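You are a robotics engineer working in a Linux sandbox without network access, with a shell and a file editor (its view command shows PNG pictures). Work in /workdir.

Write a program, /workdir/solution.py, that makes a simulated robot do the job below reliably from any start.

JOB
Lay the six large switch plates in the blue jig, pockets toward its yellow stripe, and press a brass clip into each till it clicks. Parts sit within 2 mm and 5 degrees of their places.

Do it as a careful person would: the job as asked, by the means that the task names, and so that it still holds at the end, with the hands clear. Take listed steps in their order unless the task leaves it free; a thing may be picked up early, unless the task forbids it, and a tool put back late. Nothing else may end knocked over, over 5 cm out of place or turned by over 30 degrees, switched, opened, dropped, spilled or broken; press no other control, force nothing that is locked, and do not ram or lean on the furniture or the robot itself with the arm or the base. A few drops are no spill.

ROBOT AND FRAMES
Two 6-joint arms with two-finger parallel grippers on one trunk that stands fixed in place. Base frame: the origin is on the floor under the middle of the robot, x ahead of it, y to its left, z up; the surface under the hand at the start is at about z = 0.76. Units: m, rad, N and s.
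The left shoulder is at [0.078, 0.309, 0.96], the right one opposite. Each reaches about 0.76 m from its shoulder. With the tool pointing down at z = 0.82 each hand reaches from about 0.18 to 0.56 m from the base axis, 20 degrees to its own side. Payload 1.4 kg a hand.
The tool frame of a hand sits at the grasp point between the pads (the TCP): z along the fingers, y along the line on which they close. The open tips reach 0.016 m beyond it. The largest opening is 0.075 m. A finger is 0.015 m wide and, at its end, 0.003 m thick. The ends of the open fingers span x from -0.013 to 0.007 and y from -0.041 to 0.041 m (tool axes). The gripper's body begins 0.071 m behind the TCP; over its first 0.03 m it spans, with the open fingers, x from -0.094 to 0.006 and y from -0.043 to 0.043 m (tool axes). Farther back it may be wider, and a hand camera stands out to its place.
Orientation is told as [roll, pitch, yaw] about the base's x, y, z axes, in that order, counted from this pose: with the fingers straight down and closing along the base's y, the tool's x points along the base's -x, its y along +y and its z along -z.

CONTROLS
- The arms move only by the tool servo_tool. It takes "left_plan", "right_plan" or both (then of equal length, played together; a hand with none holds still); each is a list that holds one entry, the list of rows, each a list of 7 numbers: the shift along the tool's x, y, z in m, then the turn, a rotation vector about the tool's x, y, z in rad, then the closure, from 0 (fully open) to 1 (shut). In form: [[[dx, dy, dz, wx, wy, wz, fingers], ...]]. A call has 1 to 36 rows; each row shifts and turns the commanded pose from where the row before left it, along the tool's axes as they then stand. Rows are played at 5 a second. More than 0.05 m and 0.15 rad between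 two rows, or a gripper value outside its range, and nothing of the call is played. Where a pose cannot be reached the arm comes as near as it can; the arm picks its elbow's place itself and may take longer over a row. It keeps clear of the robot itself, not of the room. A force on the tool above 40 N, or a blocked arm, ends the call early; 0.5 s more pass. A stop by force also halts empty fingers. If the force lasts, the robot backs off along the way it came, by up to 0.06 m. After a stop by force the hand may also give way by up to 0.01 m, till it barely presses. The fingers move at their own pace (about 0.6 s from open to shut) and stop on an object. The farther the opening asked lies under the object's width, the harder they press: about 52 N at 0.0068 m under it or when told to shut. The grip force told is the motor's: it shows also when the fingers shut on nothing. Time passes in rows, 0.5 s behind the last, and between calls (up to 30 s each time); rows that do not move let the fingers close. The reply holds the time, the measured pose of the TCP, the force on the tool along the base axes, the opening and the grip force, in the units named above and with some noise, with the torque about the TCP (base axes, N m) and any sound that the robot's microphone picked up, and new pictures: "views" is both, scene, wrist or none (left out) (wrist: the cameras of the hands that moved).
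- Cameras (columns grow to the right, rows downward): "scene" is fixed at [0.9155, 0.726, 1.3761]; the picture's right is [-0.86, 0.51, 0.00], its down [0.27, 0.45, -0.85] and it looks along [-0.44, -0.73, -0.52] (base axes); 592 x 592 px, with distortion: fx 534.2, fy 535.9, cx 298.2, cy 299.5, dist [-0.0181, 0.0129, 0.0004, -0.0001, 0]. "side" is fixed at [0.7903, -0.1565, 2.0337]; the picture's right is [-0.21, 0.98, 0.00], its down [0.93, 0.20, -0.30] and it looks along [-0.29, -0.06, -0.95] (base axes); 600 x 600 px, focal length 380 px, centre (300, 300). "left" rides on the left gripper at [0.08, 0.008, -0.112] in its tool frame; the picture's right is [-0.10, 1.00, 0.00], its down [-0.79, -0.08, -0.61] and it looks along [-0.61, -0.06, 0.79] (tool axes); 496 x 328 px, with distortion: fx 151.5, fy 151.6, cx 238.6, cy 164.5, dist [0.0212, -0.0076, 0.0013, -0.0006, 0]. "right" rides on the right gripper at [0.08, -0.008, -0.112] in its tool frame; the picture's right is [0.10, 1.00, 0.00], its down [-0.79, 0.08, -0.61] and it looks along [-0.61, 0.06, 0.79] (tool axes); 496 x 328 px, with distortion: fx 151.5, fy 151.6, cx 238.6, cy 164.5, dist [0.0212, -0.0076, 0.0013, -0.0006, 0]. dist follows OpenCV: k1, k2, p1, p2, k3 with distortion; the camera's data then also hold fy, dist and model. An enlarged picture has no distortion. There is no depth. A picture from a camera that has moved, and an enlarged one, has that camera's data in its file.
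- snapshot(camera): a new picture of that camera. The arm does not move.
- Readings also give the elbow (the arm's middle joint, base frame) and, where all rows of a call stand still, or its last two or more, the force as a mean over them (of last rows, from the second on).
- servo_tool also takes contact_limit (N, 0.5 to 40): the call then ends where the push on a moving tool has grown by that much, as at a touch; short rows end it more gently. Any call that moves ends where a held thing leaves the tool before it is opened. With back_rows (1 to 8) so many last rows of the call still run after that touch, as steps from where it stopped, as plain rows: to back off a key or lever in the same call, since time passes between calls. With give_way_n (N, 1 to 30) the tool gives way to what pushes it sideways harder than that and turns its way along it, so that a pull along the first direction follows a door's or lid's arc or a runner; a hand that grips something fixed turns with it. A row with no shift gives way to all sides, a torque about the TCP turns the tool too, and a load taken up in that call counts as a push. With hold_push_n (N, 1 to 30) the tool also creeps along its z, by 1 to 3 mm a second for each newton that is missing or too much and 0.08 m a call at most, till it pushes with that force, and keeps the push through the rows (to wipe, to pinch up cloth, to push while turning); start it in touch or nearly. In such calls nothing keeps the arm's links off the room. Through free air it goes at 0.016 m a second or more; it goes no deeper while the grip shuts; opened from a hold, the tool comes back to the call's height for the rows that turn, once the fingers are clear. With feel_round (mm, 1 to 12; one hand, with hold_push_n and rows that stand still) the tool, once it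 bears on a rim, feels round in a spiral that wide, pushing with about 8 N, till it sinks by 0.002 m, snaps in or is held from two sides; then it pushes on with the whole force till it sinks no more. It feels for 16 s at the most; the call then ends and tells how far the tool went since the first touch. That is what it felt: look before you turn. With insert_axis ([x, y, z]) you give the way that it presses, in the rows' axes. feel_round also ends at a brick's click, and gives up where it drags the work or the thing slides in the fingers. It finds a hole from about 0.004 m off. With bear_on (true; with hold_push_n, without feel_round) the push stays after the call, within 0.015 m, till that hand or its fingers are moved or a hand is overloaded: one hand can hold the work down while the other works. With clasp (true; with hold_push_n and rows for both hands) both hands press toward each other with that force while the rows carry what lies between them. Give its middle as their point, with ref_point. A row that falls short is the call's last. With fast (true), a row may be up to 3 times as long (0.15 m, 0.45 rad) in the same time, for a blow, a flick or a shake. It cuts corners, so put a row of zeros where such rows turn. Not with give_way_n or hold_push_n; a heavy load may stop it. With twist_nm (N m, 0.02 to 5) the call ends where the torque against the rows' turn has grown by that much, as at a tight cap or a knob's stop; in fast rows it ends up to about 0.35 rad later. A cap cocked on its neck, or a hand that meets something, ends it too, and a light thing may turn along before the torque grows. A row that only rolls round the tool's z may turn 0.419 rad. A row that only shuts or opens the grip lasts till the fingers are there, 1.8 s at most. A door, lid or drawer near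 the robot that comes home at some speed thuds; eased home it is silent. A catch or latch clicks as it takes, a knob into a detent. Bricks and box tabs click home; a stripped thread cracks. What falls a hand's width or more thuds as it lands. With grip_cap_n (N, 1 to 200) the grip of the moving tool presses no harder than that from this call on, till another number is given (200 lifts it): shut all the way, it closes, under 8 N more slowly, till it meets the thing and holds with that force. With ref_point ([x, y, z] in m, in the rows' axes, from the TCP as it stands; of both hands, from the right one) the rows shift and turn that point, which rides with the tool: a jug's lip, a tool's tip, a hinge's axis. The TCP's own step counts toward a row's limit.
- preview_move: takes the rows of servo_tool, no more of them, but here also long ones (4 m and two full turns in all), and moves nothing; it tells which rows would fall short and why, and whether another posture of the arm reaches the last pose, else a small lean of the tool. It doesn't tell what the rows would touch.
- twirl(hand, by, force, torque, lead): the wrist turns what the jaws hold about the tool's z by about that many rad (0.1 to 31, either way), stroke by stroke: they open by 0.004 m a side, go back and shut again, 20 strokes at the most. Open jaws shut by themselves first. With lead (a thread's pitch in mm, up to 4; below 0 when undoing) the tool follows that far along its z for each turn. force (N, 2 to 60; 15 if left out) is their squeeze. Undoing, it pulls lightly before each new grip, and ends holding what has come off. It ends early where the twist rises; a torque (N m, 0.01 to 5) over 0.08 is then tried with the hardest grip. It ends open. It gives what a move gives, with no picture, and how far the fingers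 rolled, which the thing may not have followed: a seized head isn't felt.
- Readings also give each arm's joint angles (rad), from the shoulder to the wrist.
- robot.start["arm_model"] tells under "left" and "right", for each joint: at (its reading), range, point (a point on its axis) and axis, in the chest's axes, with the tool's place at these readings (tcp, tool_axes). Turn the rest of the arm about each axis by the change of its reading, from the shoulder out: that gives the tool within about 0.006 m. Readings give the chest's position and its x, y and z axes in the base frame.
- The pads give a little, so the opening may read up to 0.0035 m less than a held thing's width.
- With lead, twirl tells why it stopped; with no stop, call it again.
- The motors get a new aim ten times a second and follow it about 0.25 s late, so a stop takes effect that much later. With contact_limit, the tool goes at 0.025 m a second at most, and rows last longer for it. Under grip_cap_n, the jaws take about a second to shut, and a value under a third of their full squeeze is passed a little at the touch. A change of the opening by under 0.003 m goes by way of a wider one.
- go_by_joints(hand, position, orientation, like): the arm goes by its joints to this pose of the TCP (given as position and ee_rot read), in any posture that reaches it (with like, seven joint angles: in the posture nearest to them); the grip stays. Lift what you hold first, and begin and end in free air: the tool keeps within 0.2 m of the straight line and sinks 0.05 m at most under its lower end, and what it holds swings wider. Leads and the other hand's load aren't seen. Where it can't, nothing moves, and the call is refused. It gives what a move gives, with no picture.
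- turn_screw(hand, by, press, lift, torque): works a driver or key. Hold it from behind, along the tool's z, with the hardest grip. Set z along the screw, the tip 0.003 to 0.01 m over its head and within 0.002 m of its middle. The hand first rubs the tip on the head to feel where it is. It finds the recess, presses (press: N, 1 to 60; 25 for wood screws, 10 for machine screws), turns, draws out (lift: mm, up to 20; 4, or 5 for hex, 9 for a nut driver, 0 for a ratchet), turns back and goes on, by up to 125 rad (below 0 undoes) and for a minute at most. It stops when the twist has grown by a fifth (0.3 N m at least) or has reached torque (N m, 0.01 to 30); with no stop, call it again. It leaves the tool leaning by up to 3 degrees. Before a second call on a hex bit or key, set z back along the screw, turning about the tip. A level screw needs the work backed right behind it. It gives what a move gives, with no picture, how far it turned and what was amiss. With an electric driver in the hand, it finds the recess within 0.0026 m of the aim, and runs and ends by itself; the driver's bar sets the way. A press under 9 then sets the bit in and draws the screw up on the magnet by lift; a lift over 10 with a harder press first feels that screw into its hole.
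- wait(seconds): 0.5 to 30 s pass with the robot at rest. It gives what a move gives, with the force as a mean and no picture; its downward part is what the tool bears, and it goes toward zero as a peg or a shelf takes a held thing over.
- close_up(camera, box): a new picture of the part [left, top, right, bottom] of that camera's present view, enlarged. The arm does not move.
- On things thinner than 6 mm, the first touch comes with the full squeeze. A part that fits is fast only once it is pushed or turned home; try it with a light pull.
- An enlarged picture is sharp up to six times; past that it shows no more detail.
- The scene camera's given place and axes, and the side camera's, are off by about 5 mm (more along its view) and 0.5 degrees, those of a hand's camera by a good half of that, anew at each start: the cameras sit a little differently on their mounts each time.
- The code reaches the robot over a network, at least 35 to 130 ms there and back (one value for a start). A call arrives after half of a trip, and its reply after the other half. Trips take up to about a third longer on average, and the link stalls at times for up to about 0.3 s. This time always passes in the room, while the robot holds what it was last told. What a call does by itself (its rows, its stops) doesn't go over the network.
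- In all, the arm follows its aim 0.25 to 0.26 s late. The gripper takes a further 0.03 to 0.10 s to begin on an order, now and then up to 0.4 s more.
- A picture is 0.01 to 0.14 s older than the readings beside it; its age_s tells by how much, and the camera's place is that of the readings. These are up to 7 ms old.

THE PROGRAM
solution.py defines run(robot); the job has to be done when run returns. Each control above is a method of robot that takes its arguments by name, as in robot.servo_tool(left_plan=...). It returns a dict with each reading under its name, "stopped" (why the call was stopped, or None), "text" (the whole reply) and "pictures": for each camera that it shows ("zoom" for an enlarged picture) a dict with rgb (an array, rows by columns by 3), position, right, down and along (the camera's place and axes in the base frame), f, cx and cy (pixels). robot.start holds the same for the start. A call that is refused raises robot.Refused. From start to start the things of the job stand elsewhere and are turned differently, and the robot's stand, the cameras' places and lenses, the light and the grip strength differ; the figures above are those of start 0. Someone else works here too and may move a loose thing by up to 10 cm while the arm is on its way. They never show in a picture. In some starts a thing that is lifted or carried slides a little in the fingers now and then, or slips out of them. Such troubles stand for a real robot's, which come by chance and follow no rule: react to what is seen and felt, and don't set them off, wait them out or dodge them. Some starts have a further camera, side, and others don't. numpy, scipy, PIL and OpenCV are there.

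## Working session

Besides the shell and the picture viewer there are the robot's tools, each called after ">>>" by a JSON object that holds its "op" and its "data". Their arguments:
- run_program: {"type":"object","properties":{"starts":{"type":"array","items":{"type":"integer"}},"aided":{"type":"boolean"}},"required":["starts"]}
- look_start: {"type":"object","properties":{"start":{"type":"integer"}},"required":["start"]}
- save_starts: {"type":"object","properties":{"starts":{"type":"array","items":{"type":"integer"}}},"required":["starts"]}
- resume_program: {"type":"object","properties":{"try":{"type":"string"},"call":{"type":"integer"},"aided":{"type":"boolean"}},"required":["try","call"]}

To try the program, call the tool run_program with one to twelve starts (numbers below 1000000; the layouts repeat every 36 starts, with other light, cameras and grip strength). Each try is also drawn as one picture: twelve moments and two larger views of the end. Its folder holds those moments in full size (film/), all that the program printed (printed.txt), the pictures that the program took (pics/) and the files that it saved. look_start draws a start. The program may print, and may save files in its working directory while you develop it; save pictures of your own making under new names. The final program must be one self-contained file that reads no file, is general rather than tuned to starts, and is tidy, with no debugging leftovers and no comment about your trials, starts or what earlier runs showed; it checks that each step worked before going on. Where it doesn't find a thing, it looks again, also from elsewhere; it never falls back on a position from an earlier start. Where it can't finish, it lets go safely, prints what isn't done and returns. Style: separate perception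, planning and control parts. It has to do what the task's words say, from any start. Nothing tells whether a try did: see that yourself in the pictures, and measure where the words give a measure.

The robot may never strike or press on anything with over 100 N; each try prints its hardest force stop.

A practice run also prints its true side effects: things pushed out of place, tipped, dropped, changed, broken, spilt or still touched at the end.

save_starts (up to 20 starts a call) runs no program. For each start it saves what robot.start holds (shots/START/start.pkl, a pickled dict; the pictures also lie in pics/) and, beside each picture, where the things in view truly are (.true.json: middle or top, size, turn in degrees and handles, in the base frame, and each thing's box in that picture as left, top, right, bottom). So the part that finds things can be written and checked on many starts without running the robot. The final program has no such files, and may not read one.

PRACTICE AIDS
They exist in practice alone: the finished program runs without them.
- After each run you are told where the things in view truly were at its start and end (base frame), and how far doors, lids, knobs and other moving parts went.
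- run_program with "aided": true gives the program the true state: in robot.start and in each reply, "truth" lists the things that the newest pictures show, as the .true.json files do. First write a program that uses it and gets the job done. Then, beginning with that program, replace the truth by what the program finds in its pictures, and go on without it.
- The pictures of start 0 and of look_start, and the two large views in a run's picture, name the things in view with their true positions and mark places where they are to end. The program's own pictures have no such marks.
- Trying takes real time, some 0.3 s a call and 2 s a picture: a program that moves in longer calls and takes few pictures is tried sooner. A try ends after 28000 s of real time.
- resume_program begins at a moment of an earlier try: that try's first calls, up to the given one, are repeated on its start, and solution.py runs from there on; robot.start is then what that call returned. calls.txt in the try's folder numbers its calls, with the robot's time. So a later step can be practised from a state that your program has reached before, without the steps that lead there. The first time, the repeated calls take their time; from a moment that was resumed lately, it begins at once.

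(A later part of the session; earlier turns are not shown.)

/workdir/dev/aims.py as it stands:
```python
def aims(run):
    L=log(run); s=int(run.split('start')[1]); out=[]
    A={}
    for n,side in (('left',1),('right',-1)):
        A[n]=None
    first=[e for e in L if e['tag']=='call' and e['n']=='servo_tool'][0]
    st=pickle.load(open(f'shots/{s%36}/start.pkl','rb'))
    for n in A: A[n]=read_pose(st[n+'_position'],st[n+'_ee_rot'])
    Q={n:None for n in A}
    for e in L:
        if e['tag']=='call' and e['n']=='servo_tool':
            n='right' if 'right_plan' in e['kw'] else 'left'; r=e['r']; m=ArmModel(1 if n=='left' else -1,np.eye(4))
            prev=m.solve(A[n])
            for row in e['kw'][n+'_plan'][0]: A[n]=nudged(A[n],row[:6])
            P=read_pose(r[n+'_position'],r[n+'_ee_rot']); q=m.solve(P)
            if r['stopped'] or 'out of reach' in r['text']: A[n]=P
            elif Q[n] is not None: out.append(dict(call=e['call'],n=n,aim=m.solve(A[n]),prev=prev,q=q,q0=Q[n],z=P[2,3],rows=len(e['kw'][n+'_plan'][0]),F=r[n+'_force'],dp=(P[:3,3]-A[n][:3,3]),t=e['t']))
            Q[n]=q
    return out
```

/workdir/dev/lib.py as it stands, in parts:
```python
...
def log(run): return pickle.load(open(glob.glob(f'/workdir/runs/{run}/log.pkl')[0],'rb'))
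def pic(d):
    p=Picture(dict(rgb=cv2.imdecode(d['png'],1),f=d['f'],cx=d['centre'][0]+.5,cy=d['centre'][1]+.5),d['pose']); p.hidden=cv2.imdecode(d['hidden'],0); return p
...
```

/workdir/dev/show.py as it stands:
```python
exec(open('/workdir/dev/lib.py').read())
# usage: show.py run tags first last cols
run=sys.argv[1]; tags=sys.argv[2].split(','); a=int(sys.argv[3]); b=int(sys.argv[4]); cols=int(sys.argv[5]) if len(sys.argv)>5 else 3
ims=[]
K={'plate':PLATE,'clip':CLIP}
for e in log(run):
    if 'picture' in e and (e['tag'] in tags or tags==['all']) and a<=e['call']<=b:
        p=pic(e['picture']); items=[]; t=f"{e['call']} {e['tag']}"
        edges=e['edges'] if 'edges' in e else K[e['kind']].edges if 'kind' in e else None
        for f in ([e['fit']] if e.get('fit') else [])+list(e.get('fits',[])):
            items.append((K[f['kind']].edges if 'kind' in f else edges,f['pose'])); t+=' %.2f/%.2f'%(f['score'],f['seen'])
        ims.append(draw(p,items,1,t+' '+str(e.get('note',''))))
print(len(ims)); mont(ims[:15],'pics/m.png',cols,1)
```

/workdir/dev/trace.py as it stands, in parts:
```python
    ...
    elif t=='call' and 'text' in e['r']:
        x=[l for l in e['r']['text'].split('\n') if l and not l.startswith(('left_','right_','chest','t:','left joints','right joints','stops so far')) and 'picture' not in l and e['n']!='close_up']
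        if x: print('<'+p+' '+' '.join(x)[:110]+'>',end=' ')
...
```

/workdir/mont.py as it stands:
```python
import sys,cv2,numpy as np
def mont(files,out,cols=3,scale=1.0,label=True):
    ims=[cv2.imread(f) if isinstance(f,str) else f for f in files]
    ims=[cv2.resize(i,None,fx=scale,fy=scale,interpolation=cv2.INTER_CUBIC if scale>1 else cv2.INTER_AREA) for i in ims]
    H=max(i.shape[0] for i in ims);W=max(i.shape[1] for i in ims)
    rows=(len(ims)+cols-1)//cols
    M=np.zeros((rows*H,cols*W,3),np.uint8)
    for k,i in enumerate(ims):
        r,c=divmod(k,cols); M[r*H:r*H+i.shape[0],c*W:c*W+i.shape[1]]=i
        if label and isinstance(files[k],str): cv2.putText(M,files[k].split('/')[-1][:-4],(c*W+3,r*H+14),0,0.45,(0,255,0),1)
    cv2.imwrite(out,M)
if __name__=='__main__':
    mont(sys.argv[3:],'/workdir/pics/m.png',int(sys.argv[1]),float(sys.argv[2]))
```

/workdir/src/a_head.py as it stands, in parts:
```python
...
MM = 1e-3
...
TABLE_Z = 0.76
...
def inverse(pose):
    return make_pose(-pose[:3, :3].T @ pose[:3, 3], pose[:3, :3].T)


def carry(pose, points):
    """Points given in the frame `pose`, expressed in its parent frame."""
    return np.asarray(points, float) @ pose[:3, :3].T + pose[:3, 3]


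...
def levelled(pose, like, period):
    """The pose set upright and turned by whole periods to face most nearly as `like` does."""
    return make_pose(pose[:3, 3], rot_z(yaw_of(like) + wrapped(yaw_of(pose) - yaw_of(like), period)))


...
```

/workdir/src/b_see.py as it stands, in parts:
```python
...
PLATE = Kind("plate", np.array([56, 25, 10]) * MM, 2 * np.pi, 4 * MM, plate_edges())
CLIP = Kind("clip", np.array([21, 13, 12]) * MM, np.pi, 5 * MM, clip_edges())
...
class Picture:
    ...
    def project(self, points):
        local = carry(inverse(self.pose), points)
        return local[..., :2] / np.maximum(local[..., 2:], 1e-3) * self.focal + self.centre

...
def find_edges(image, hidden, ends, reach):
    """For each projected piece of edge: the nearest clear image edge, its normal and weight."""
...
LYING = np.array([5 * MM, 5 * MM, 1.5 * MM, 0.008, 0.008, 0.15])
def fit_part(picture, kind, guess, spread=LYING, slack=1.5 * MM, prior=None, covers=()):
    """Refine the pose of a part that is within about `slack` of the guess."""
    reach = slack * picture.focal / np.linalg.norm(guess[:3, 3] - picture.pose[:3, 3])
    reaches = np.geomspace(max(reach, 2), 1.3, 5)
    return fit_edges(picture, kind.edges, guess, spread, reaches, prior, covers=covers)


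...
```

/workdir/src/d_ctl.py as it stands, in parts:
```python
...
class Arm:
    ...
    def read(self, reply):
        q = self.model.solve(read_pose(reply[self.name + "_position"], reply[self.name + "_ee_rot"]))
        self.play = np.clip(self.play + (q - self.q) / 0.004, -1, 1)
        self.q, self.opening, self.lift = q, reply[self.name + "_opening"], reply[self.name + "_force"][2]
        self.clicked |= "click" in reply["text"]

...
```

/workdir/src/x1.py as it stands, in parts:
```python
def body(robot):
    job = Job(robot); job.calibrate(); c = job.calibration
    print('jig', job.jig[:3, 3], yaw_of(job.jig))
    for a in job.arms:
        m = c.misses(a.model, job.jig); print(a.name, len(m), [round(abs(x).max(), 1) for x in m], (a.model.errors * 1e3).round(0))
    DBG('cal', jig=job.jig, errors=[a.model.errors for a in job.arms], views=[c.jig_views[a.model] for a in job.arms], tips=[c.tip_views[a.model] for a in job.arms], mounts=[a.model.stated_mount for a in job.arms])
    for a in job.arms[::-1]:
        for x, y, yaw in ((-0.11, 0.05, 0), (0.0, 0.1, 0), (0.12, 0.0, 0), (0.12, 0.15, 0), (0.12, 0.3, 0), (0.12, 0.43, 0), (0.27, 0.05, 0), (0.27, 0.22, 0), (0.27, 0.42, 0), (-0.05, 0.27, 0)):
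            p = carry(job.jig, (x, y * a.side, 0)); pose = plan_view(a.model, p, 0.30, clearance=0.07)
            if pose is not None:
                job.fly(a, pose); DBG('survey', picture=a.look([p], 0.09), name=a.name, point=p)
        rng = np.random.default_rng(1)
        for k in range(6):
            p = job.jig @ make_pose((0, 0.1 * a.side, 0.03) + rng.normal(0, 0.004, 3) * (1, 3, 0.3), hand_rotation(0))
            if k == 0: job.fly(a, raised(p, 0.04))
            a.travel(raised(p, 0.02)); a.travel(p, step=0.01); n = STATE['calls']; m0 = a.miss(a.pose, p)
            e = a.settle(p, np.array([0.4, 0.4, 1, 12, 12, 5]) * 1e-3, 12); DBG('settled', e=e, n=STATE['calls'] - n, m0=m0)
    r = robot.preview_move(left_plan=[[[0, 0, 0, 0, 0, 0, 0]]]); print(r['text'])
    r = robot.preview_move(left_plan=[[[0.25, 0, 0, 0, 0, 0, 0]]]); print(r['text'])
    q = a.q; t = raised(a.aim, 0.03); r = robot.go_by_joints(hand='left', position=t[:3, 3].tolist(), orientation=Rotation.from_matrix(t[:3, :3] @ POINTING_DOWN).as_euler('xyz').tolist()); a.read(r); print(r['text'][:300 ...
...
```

```bash
cd /workdir && cat > /tmp/resid.py <<'E'
exec(open('/workdir/dev/lib.py').read())
K={'plate':PLATE,'clip':CLIP}
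def resid(p,edges,pose):
    mid=(edges[:,:3]+edges[:,3:6])/2; s=carry(inverse(pose),p.pose[:3,3])-mid; sh=(s*edges[:,6:9]).sum(1)>edges[:,9]*np.linalg.norm(s,axis=1)
    ends=p.project(carry(pose,edges[:,:6].reshape(-1,2,3))); tg,n,w,iv=find_edges(p.soft,p.hidden,ends,1.5)
    d=edges[:,3:6]-edges[:,:3]; d/=np.linalg.norm(d,axis=1,keepdims=True); out=np.cross(d,(0,0,1))
    px=((p.project(carry(pose,mid+out*MM))-p.project(carry(pose,mid)))*n).sum(1)
    r=((tg-p.project(carry(pose,mid)))*n).sum(1)/np.where(abs(px)>1e-6,px,np.nan)
    facing=(s*out).sum(1)/np.linalg.norm(s,axis=1)
    return r,sh&(w>0.5),out,mid,facing
G={}
for run in sys.argv[1:]:
    for e in log(run):
        items=[]
        if e['tag']=='hover' and e['fit']['score']>0.7: items=[(e['kind'],e['fit']['pose'])]
        if e['tag']=='examine' and np.linalg.norm(e['picture']['pose'][:3,3]-e['point'])<0.25: items=[(x['kind'],x['pose']) for x in e['fits']]
        for kn,pose in items:
            p=pic(e['picture']); k=K[kn]; pose=levelled(pose,pose,1); s=pose[:3,3]-p.pose[:3,3]; pose[:3,3]+=s*(TABLE_Z-pose[2,3])/s[2]
            f=fit_part(p,k,pose,LYING*(1,1,0.01,.01,.01,1)); r,ok,out,mid,fc=resid(p,k.edges,f.pose)
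            for i in np.nonzero(ok&np.isfinite(r))[0]:
                ax=int(abs(out[i,1])>.5); key=(kn,e['tag'],'xy'[ax],round(mid[i,2]*1e3),round(abs(mid[i,ax])*1e3,1),'front' if fc[i]>0.05 else 'back')
                G.setdefault(key,[]).append(r[i])
for k in sorted(G): print(k,len(G[k]),'%.2f ± %.2f'%(np.median(G[k]),np.std(G[k])))
E
python3 /tmp/resid.py 013_start14 013_start25; python3 dev/show.py 013_start14 hover 0 3000 3
```

```text
('clip', 'examine', 'x', 0, np.float64(10.5), 'front') 56 -0.26 ± 0.27
('clip', 'examine', 'x', 12, np.float64(5.0), 'back') 72 -0.08 ± 0.13
('clip', 'examine', 'x', 12, np.float64(5.0), 'front') 72 0.02 ± 0.12
('clip', 'examine', 'x', 12, np.float64(10.5), 'back') 80 -0.25 ± 0.22
('clip', 'examine', 'x', 12, np.float64(10.5), 'front') 64 -0.25 ± 0.20
('clip', 'examine', 'y', 0, np.float64(6.5), 'front') 102 -0.11 ± 0.12
('clip', 'examine', 'y', 12, np.float64(6.5), 'back') 76 -0.34 ± 0.30
('clip', 'examine', 'y', 12, np.float64(6.5), 'front') 68 0.07 ± 0.31
('clip', 'hover', 'x', 0, np.float64(10.5), 'front') 39 -0.02 ± 0.34
('clip', 'hover', 'x', 12, np.float64(5.0), 'back') 53 0.05 ± 0.18
('clip', 'hover', 'x', 12, np.float64(5.0), 'front') 56 0.08 ± 0.10
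('clip', 'hover', 'x', 12, np.float64(10.5), 'back') 71 -0.20 ± 0.19
('clip', 'hover', 'x', 12, np.float64(10.5), 'front') 40 -0.17 ± 0.21
('clip', 'hover', 'y', 0, np.float64(6.5), 'front') 24 -0.04 ± 0.29
('clip', 'hover', 'y', 12, np.float64(6.5), 'back') 83 -0.06 ± 0.19
('clip', 'hover', 'y', 12, np.float64(6.5), 'front') 16 0.10 ± 0.08
('plate', 'examine', 'x', 0, np.float64(27.5), 'front') 80 0.02 ± 0.15
('plate', 'examine', 'x', 10, np.float64(1.4), 'back') 52 -0.17 ± 0.24
('plate', 'examine', 'x', 10, np.float64(1.4), 'front') 44 0.05 ± 0.12
('plate', 'examine', 'x', 10, np.float64(20.7), 'back') 55 -0.47 ± 0.55
('plate', 'examine', 'x', 10, np.float64(20.7), 'front') 40 -0.17 ± 0.11
('plate', 'examine', 'x', 10, np.float64(28.0), 'back') 84 -0.27 ± 0.58
('plate', 'examine', 'x', 10, np.float64(28.0), 'front') 75 -0.31 ± 0.34
('plate', 'examine', 'y', 0, np.float64(12.3), 'front') 89 -0.05 ± 0.26
('plate', 'examine', 'y', 10, np.float64(7.1), 'back') 140 -0.30 ± 0.23
('plate', 'examine', 'y', 10, np.float64(7.1), 'front') 100 0.00 ± 0.17
('plate', 'examine', 'y', 10, np.float64(12.5), 'back') 226 -0.30 ± 0.38
('plate', 'examine', 'y', 10, np.float64(12.5), 'front') 152 -0.09 ± 0.14
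('plate', 'hover', 'x', 0, np.float64(27.5), 'front') 36 -0.08 ± 0.18
('plate', 'hover', 'x', 10, np.float64(1.4), 'back') 48 -0.33 ± 0.16
('plate', 'hover', 'x', 10, np.float64(1.4), 'front') 24 0.04 ± 0.10
('plate', 'hover', 'x', 10, np.float64(20.7), 'back') 76 -0.07 ± 0.19
('plate', 'hover', 'x', 10, np.float64(28.0), 'back') 93 0.01 ± 0.30
('plate', 'hover', 'x', 10, np.float64(28.0), 'front') 30 -0.34 ± 0.21
('plate', 'hover', 'y', 0, np.float64(12.3), 'front') 104 -0.09 ± 0.15
('plate', 'hover', 'y', 10, np.float64(7.1), 'back') 151 -0.30 ± 0.25
('plate', 'hover', 'y', 10, np.float64(7.1), 'front') 65 0.02 ± 0.10
('plate', 'hover', 'y', 10, np.float64(12.5), 'back') 215 -0.23 ± 0.30
('plate', 'hover', 'y', 10, np.float64(12.5), 'front') 104 -0.02 ± 0.07
21
```

View /workdir/pics/m.png

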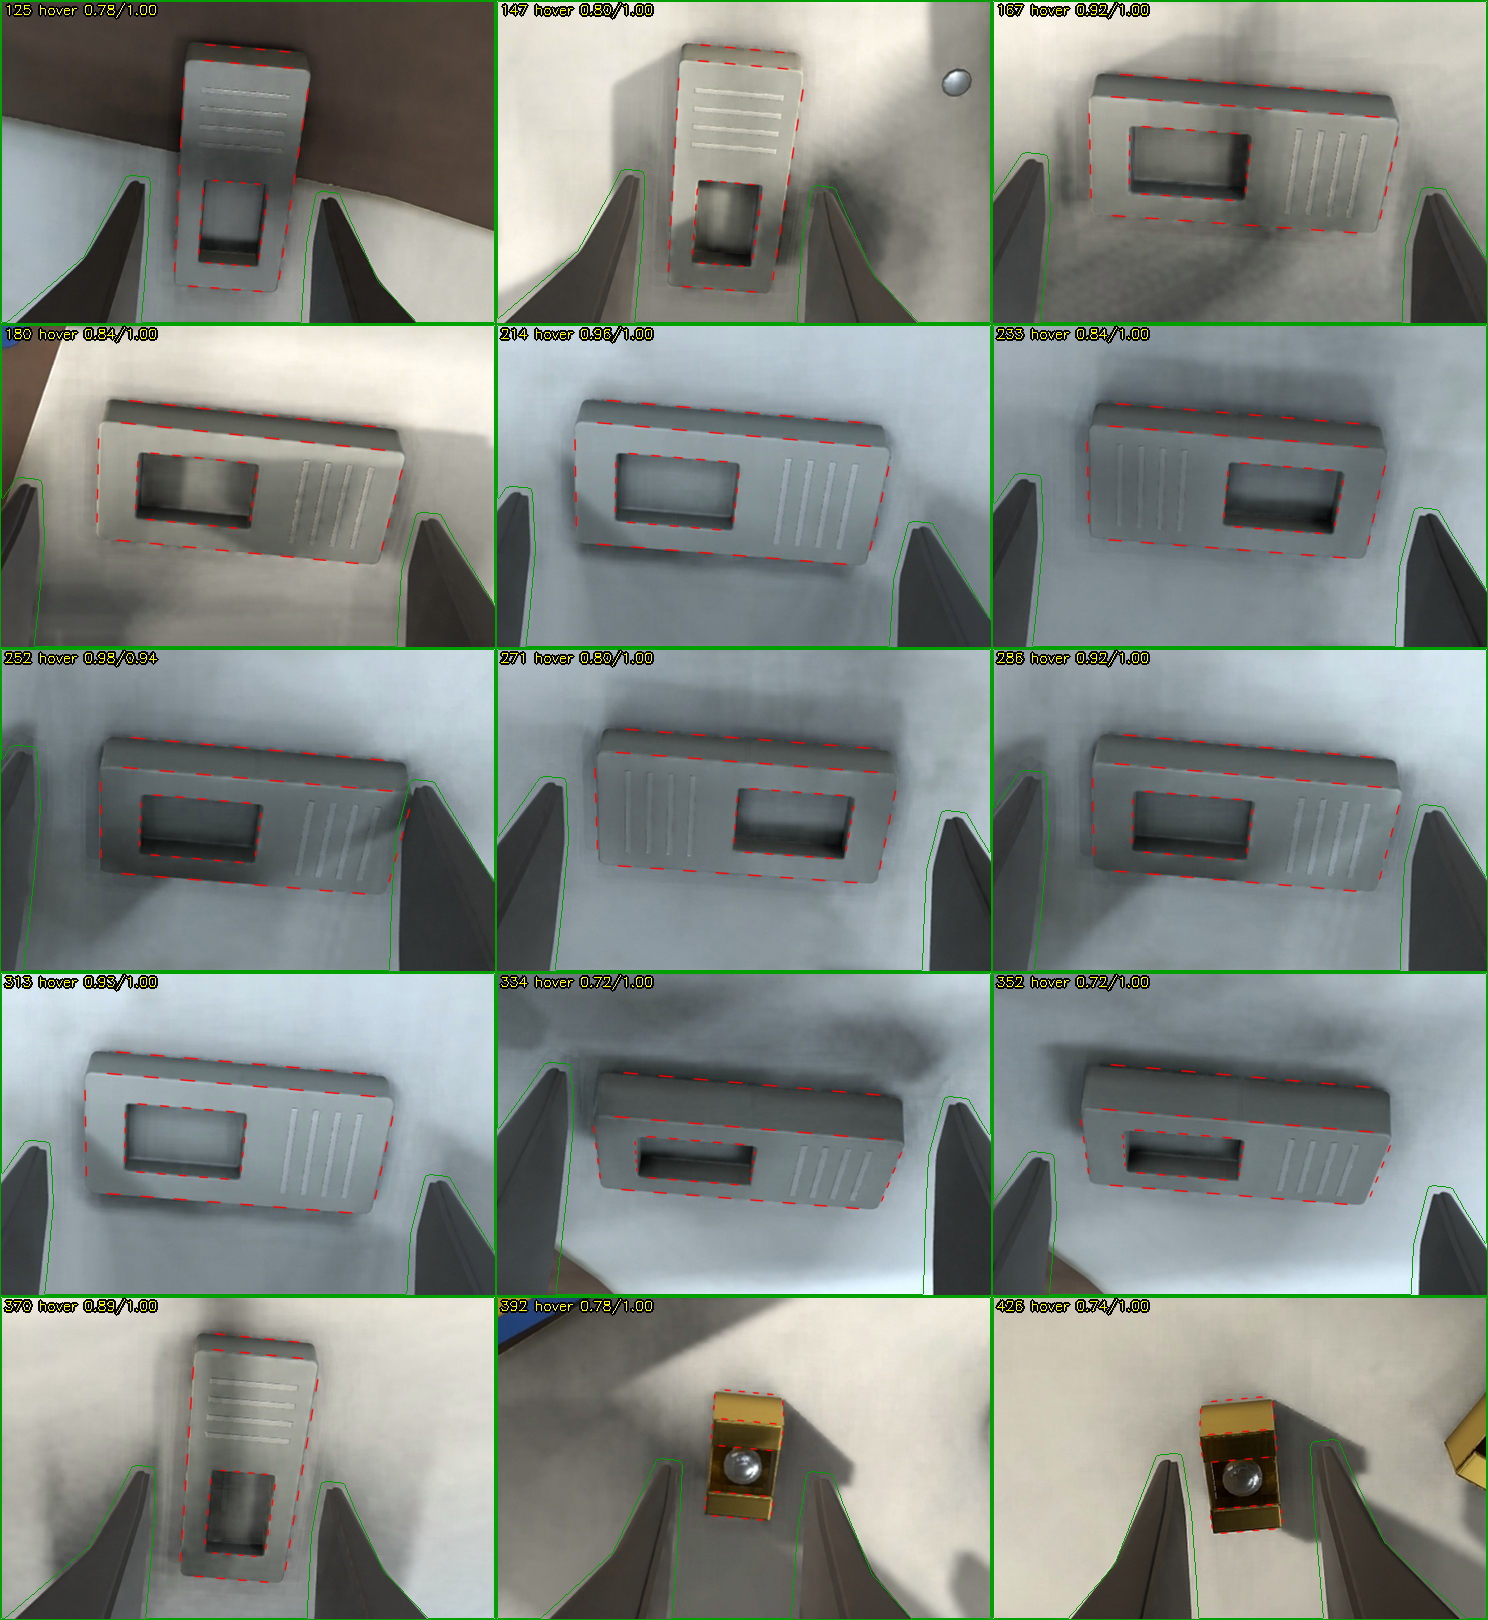

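```bash
cd /workdir && python3 - <<'E'
exec(open('/workdir/dev/lib.py').read())
import collections,re
C=collections.Counter(); keys=set()
for d in sorted(glob.glob('runs/01[1-3]_start*')):
    for e in log(d[5:]):
        if e['tag']=='call':
            keys|=set(e['r'])
            for l in e['r'].get('text','').split('\n'):
                if not l.startswith(('left_','right_','chest','t:','left joints','right joints')): C[e['n'],re.sub(r'[-\d.]+','#',l)[:200]]+=1
print(keys)
for k,v in C.most_common(30): print(v,k)
L=log('013_start14')
for e in L:
    if e['tag']=='call' and ('left the tool' in str(e['r'].get('stopped'))): print(e['call'],e['r']['text'],len(e['kw'].get('left_plan',e['kw'].get('right_plan'))[0]))
for e in L:
    if e['tag']=='call' and 'heard' in e['r']: print(repr(e['r']['heard'])); break
E
cat /tmp/simplan.py
```

```text
{'heard', '2.56 times; it has an f, cx and cy of its own', '4.01 times; it has an f, cx and cy of its own', '5.09 times; it has an f, cx and cy of its own', 'right_opening', '2.18 times; it has an f, cx and cy of its own', '1.54 times; it has an f, cx and cy of its own', '4.09 times; it has an f, cx and cy of its own', '4.47 times; it has an f, cx and cy of its own', '4.86 times; it has an f, cx and cy of its own', '4.12 times; it has an f, cx and cy of its own', '3.37 times; it has an f, cx and cy of its own', 'left_joint angles', 'right_gripper_force', '4.73 times; it has an f, cx and cy of its own', '2.43 times; it has an f, cx and cy of its own', '4.51 times; it has an f, cx and cy of its own', '4.13 times; it has an f, cx and cy of its own', '4.05 times; it has an f, cx and cy of its own', '1.62 times; it has an f, cx and cy of its own', '3.67 times; it has an f, cx and cy of its own', '3.18 times; it has an f, cx and cy of its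 own', '4.79 times; it has an f, cx and cy of its own', '1.56 times; it has an f, cx and cy of its own', '3.31 times; it has an f, cx and cy of its own', '5.10 times; it has an f, cx and cy of its own', '5.56 times; it has an f, cx and cy of its own', '3.38 times; it has an f, cx and cy of its own', '2.12 times; it has an f, cx and cy of its own', 'stopped in row 13 (right hand)', '4.17 times; it has an f, cx and cy of its own', '4.68 times; it has an f, cx and cy of its own', '4.63 times; it has an f, cx and cy of its own', 'chest axes', '3.66 times; it has an f, cx and cy of its own', '3.48 times; it has an f, cx and cy of its own', '3.64 times; it has an f, cx and cy of its own', '4.54 times; it has an f, cx and cy of its own', '4.52 times; it has an f, cx and cy of its own', '3.57 times; it has an f, cx and cy of its own', '2.11 times; it has an f, cx and cy of its own', '2.10 times; it has an f, cx and cy of its own', 'chest position', '1.93 times; it has an f, cx and cy of its own', '1.92 times; it has an f, cx and cy of its own', '5.14 times; it has an f, cx and cy of its own', '3.50 times; it has an f, cx and cy of its own', '1.60 times; it has an f, cx and cy of its own', '2.59 times; it has an f, cx and cy of its own', '5.12 times; it has an f, cx and cy of its own', '4.60 times; it has an f, cx and cy of its own', '4.08 times; it has an f, cx and cy of its own', 'right_position', 'left_gripper_force', '4.65 times; it has an f, cx and cy of its own', '5.52 times; it has an f, cx and cy of its own', '1.48 times; it has an f, cx and cy of its own', '4.15 times; it has an f, cx and cy of its own', '5.07 times; it has an f, cx and cy of its own', '4.28 times; it has an f, cx and cy of its own', '3.28 times; it has an f, cx and cy of its own', '5.05 times; it has an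 f, cx and cy of its own', '4.92 times; it has an f, cx and cy of its own', '4.90 times; it has an f, cx and cy of its own', '4.49 times; it has an f, cx and cy of its own', '2.58 times; it has an f, cx and cy of its own', '4.64 times; it has an f, cx and cy of its own', "right joints allow a turn about the tool's z of", '4.85 times; it has an f, cx and cy of its own', '2.52 times; it has an f, cx and cy of its own', '4.77 times; it has an f, cx and cy of its own', 'right_mean force', '4.50 times; it has an f, cx and cy of its own', '2.08 times; it has an f, cx and cy of its own', '5.93 times; it has an f, cx and cy of its own', 'truth', '1.47 times; it has an f, cx and cy of its own', '4.48 times; it has an f, cx and cy of its own', '1.86 times; it has an f, cx and cy of its own', '4.32 times; it has an f, cx and cy of its own', '3.65 times; it has an f, cx and cy of its own', '4.11 times; it has an f, cx and cy of its own', '4.78 times; it has an f, cx and cy of its own', '2.30 times; it has an f, cx and cy of its own', '3.47 times; it has an f, cx and cy of its own', '1.78 times; it has an f, cx and cy of its own', '2.47 times; it has an f, cx and cy of its own', '3.56 times; it has an f, cx and cy of its own', '2.23 times; it has an f, cx and cy of its own', '2.02 times; it has an f, cx and cy of its own', '2.04 times; it has an f, cx and cy of its own', '4.80 times; it has an f, cx and cy of its own', '1.71 times; it has an f, cx and cy of its own', '5.01 times; it has an f, cx and cy of its own', '3.44 times; it has an f, cx and cy of its own', '3.93 times; it has an f, cx and cy of its own', '4.22 times; it has an f, cx and cy of its own', '2.14 times; it has an f, cx and cy of its own', '5.44 times; it has an f, cx and cy of its own', '4.06 times; it has an f, cx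 and cy of its own', '2.05 times; it has an f, cx and cy of its own', '3.32 times; it has an f, cx and cy of its own', '2.22 times; it has an f, cx and cy of its own', '1.87 times; it has an f, cx and cy of its own', 't', '4.56 times; it has an f, cx and cy of its own', '4.69 times; it has an f, cx and cy of its own', '2.64 times; it has an f, cx and cy of its own', '3.35 times; it has an f, cx and cy of its own', '2.57 times; it has an f, cx and cy of its own', '5.06 times; it has an f, cx and cy of its own', '4.19 times; it has an f, cx and cy of its own', '2.63 times; it has an f, cx and cy of its own', '4.03 times; it has an f, cx and cy of its own', '1.89 times; it has an f, cx and cy of its own', 'left_position', 'right_ee_rot', 'right_elbow', '4.76 times; it has an f, cx and cy of its own', '3.51 times; it has an f, cx and cy of its own', '3.46 times; it has an f, cx and cy of its own', '3.43 times; it has an f, cx and cy of its own', 'right_torque', 'stopped in row 2 (right hand)', '4.16 times; it has an f, cx and cy of its own', '3.55 times; it has an f, cx and cy of its own', '5.32 times; it has an f, cx and cy of its own', '3.34 times; it has an f, cx and cy of its own', '3.41 times; it has an f, cx and cy of its own', "left joints allow a turn about the tool's z of", '4.36 times; it has an f, cx and cy of its own', '4.53 times; it has an f, cx and cy of its own', '5.94 times; it has an f, cx and cy of its own', 'right_joint angles', '1.81 times; it has an f, cx and cy of its own', '4.02 times; it has an f, cx and cy of its own', '5.16 times; it has an f, cx and cy of its own', '4.99 times; it has an f, cx and cy of its own', '2.06 times; it has an f, cx and cy of its own', '1.61 times; it has an f, cx and cy of its own', '1.85 times; it has an f, cx and cy of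 its own', 'right_force', '1.49 times; it has an f, cx and cy of its own', '3.58 times; it has an f, cx and cy of its own', '2.31 times; it has an f, cx and cy of its own', '4.91 times; it has an f, cx and cy of its own', '3.42 times; it has an f, cx and cy of its own', '2.60 times; it has an f, cx and cy of its own', '4.94 times; it has an f, cx and cy of its own', '5.15 times; it has an f, cx and cy of its own', 'left_ee_rot', 'left_force', '3.52 times; it has an f, cx and cy of its own', '2.27 times; it has an f, cx and cy of its own', '4.41 times; it has an f, cx and cy of its own', '2.38 times; it has an f, cx and cy of its own', '3.54 times; it has an f, cx and cy of its own', '2.29 times; it has an f, cx and cy of its own', '1.55 times; it has an f, cx and cy of its own', '4.88 times; it has an f, cx and cy of its own', '3.69 times; it has an f, cx and cy of its own', '5.41 times; it has an f, cx and cy of its own', '2.55 times; it has an f, cx and cy of its own', '1.70 times; it has an f, cx and cy of its own', '4.00 times; it has an f, cx and cy of its own', '5.08 times; it has an f, cx and cy of its own', '5.50 times; it has an f, cx and cy of its own', 'left_torque', '2.03 times; it has an f, cx and cy of its own', '4.10 times; it has an f, cx and cy of its own', '2.65 times; it has an f, cx and cy of its own', 'left_opening', '3.71 times; it has an f, cx and cy of its own', '5.28 times; it has an f, cx and cy of its own', '5.66 times; it has an f, cx and cy of its own', '4.59 times; it has an f, cx and cy of its own', 'text', '5.46 times; it has an f, cx and cy of its own', 'left_mean force', '4.82 times; it has an f, cx and cy of its own', '2.51 times; it has an f, cx and cy of its own', '4.04 times; it has an f, cx and cy of its own', '4.71 times; it has an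 f, cx and cy of its own', '5.03 times; it has an f, cx and cy of its own', '2.09 times; it has an f, cx and cy of its own', '5.04 times; it has an f, cx and cy of its own', '3.70 times; it has an f, cx and cy of its own', '4.39 times; it has an f, cx and cy of its own', '5.11 times; it has an f, cx and cy of its own', '5.31 times; it has an f, cx and cy of its own', '4.70 times; it has an f, cx and cy of its own', '1.88 times; it has an f, cx and cy of its own', 'stopped', '5.30 times; it has an f, cx and cy of its own', 'stops so far', '3.33 times; it has an f, cx and cy of its own', '2.61 times; it has an f, cx and cy of its own', '5.55 times; it has an f, cx and cy of its own', '3.27 times; it has an f, cx and cy of its own', '2.01 times; it has an f, cx and cy of its own', '3.45 times; it has an f, cx and cy of its own', '5.95 times; it has an f, cx and cy of its own', 'the right tool went since the first touch', '4.38 times; it has an f, cx and cy of its own', '2.62 times; it has an f, cx and cy of its own', '3.39 times; it has an f, cx and cy of its own', '4.72 times; it has an f, cx and cy of its own', '3.40 times; it has an f, cx and cy of its own', '2.67 times; it has an f, cx and cy of its own', '2.28 times; it has an f, cx and cy of its own', '5.34 times; it has an f, cx and cy of its own', '3.36 times; it has an f, cx and cy of its own', '4.07 times; it has an f, cx and cy of its own', '1.80 times; it has an f, cx and cy of its own', '4.93 times; it has an f, cx and cy of its own', 'left_elbow', '3.97 times; it has an f, cx and cy of its own'}
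1115 ('close_up', '# times; it has an f, cx and cy of its own')
680 ('servo_tool', 'stops so far: #, the hardest at # N')
10 ('servo_tool', 'the right tool went since the first touch: [#, #, #]')
8 ('servo_tool', 'heard: snap')
4 ('servo_tool', 'heard: pop')
1 ('servo_tool', 'stopped in row # (right hand): the held thing left the tool; the commanded pose is now the measured one')
1 ('servo_tool', 'stopped in row # (right hand): the force on the tool passed its limit at # N (the readings are from after the stop); the commanded pose is now the measured one')
170 t: 366.2
left_position: [0.2515, 0.4799, 1.0156]
left_ee_rot: [0.007, -0.051, 0.754]
left_force: [-0.1, 0.0, 0.0]
left_torque: [0.01, -0.01, 0.02]
left_opening: 0.0748
left_gripper_force: 0.0
left_joint angles: [-0.75, 0.094, 0.0, 1.578, 1.421, 1.578, 0.003]
left_elbow: [0.0902, 0.3319, 1.2228]
right_position: [0.4733, -0.2099, 0.8126]
right_ee_rot: [0.078, 0.005, -0.82]
right_force: [2.4, -0.4, 0.1]
right_torque: [-0.01, 0.01, -0.02]
right_opening: 0.0
right_gripper_force: 44.9
right_joint angles: [0.112, 0.756, 0.0, 1.464, 0.862, 1.52, 0.932]
right_elbow: [0.2576, -0.2768, 1.1535]
right joints allow a turn about the tool's z of: [1.047, -3.142]
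chest position: [-0.0001, -0.0001, 0.96]
chest axes: [[1.0, 0.0, 0.0], [0.0, 1.0, 0.0], [0.0, 0.0, 1.0]]
stopped in row 13 (right hand): the held thing left the tool; the commanded pose is now the measured one 32
'snap'
exec(open('/workdir/dev/lib.py').read())
import time
st=pickle.load(open('shots/0/start.pkl','rb')); JT=pickle.load(open('dev/jigtrue.pkl','rb'))
class R: start=st
for s in map(int,sys.argv[1:]):
    job=Job(R); b=job.bench; b.calibration.jig=make_pose((*JT[s],0.772)); t0=time.time()
    b.clutter.level[:]=0; b.clutter.level[int((JT[s][0]+0.07-0.45)/0.002)+275:]=1
    for t in TR[s]:
        if 'large' in t['name'] or 'brass' in t['name']:
            b.loose.append(Part(PLATE if 'large' in t['name'] else CLIP,make_pose((*t['centre'][:2],0.76),rot_z(t['yaw']*DEG))))
    out=[]
    for kind in (PLATE,CLIP):
        for n in range(20):
            if len(b.seated[kind])==6: break
            m=job.plan(kind)
            if m is None: out.append('NONE'); break
            g=m.grasp; out.append('%s%s%s%s%s'%('RL'[m.model.side>0],g.quarter,'t%d'%round(g.tilt/DEG) if g.tilt else '','!%.0f'%m.cost if m.cost-tilt_cost(g.tilt)>1.4 else '','>%d'%m.slot if m.slot is not None else '>s'))
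            if m.slot is None: m.part.pose=m.goal
            else: b.loose.remove(m.part); b.seated[kind].add(m.slot)
        out.append('|')
    print(s,len(out)-2,'%.0fs'%(time.time()-t0),' '.join(out),flush=True)
```

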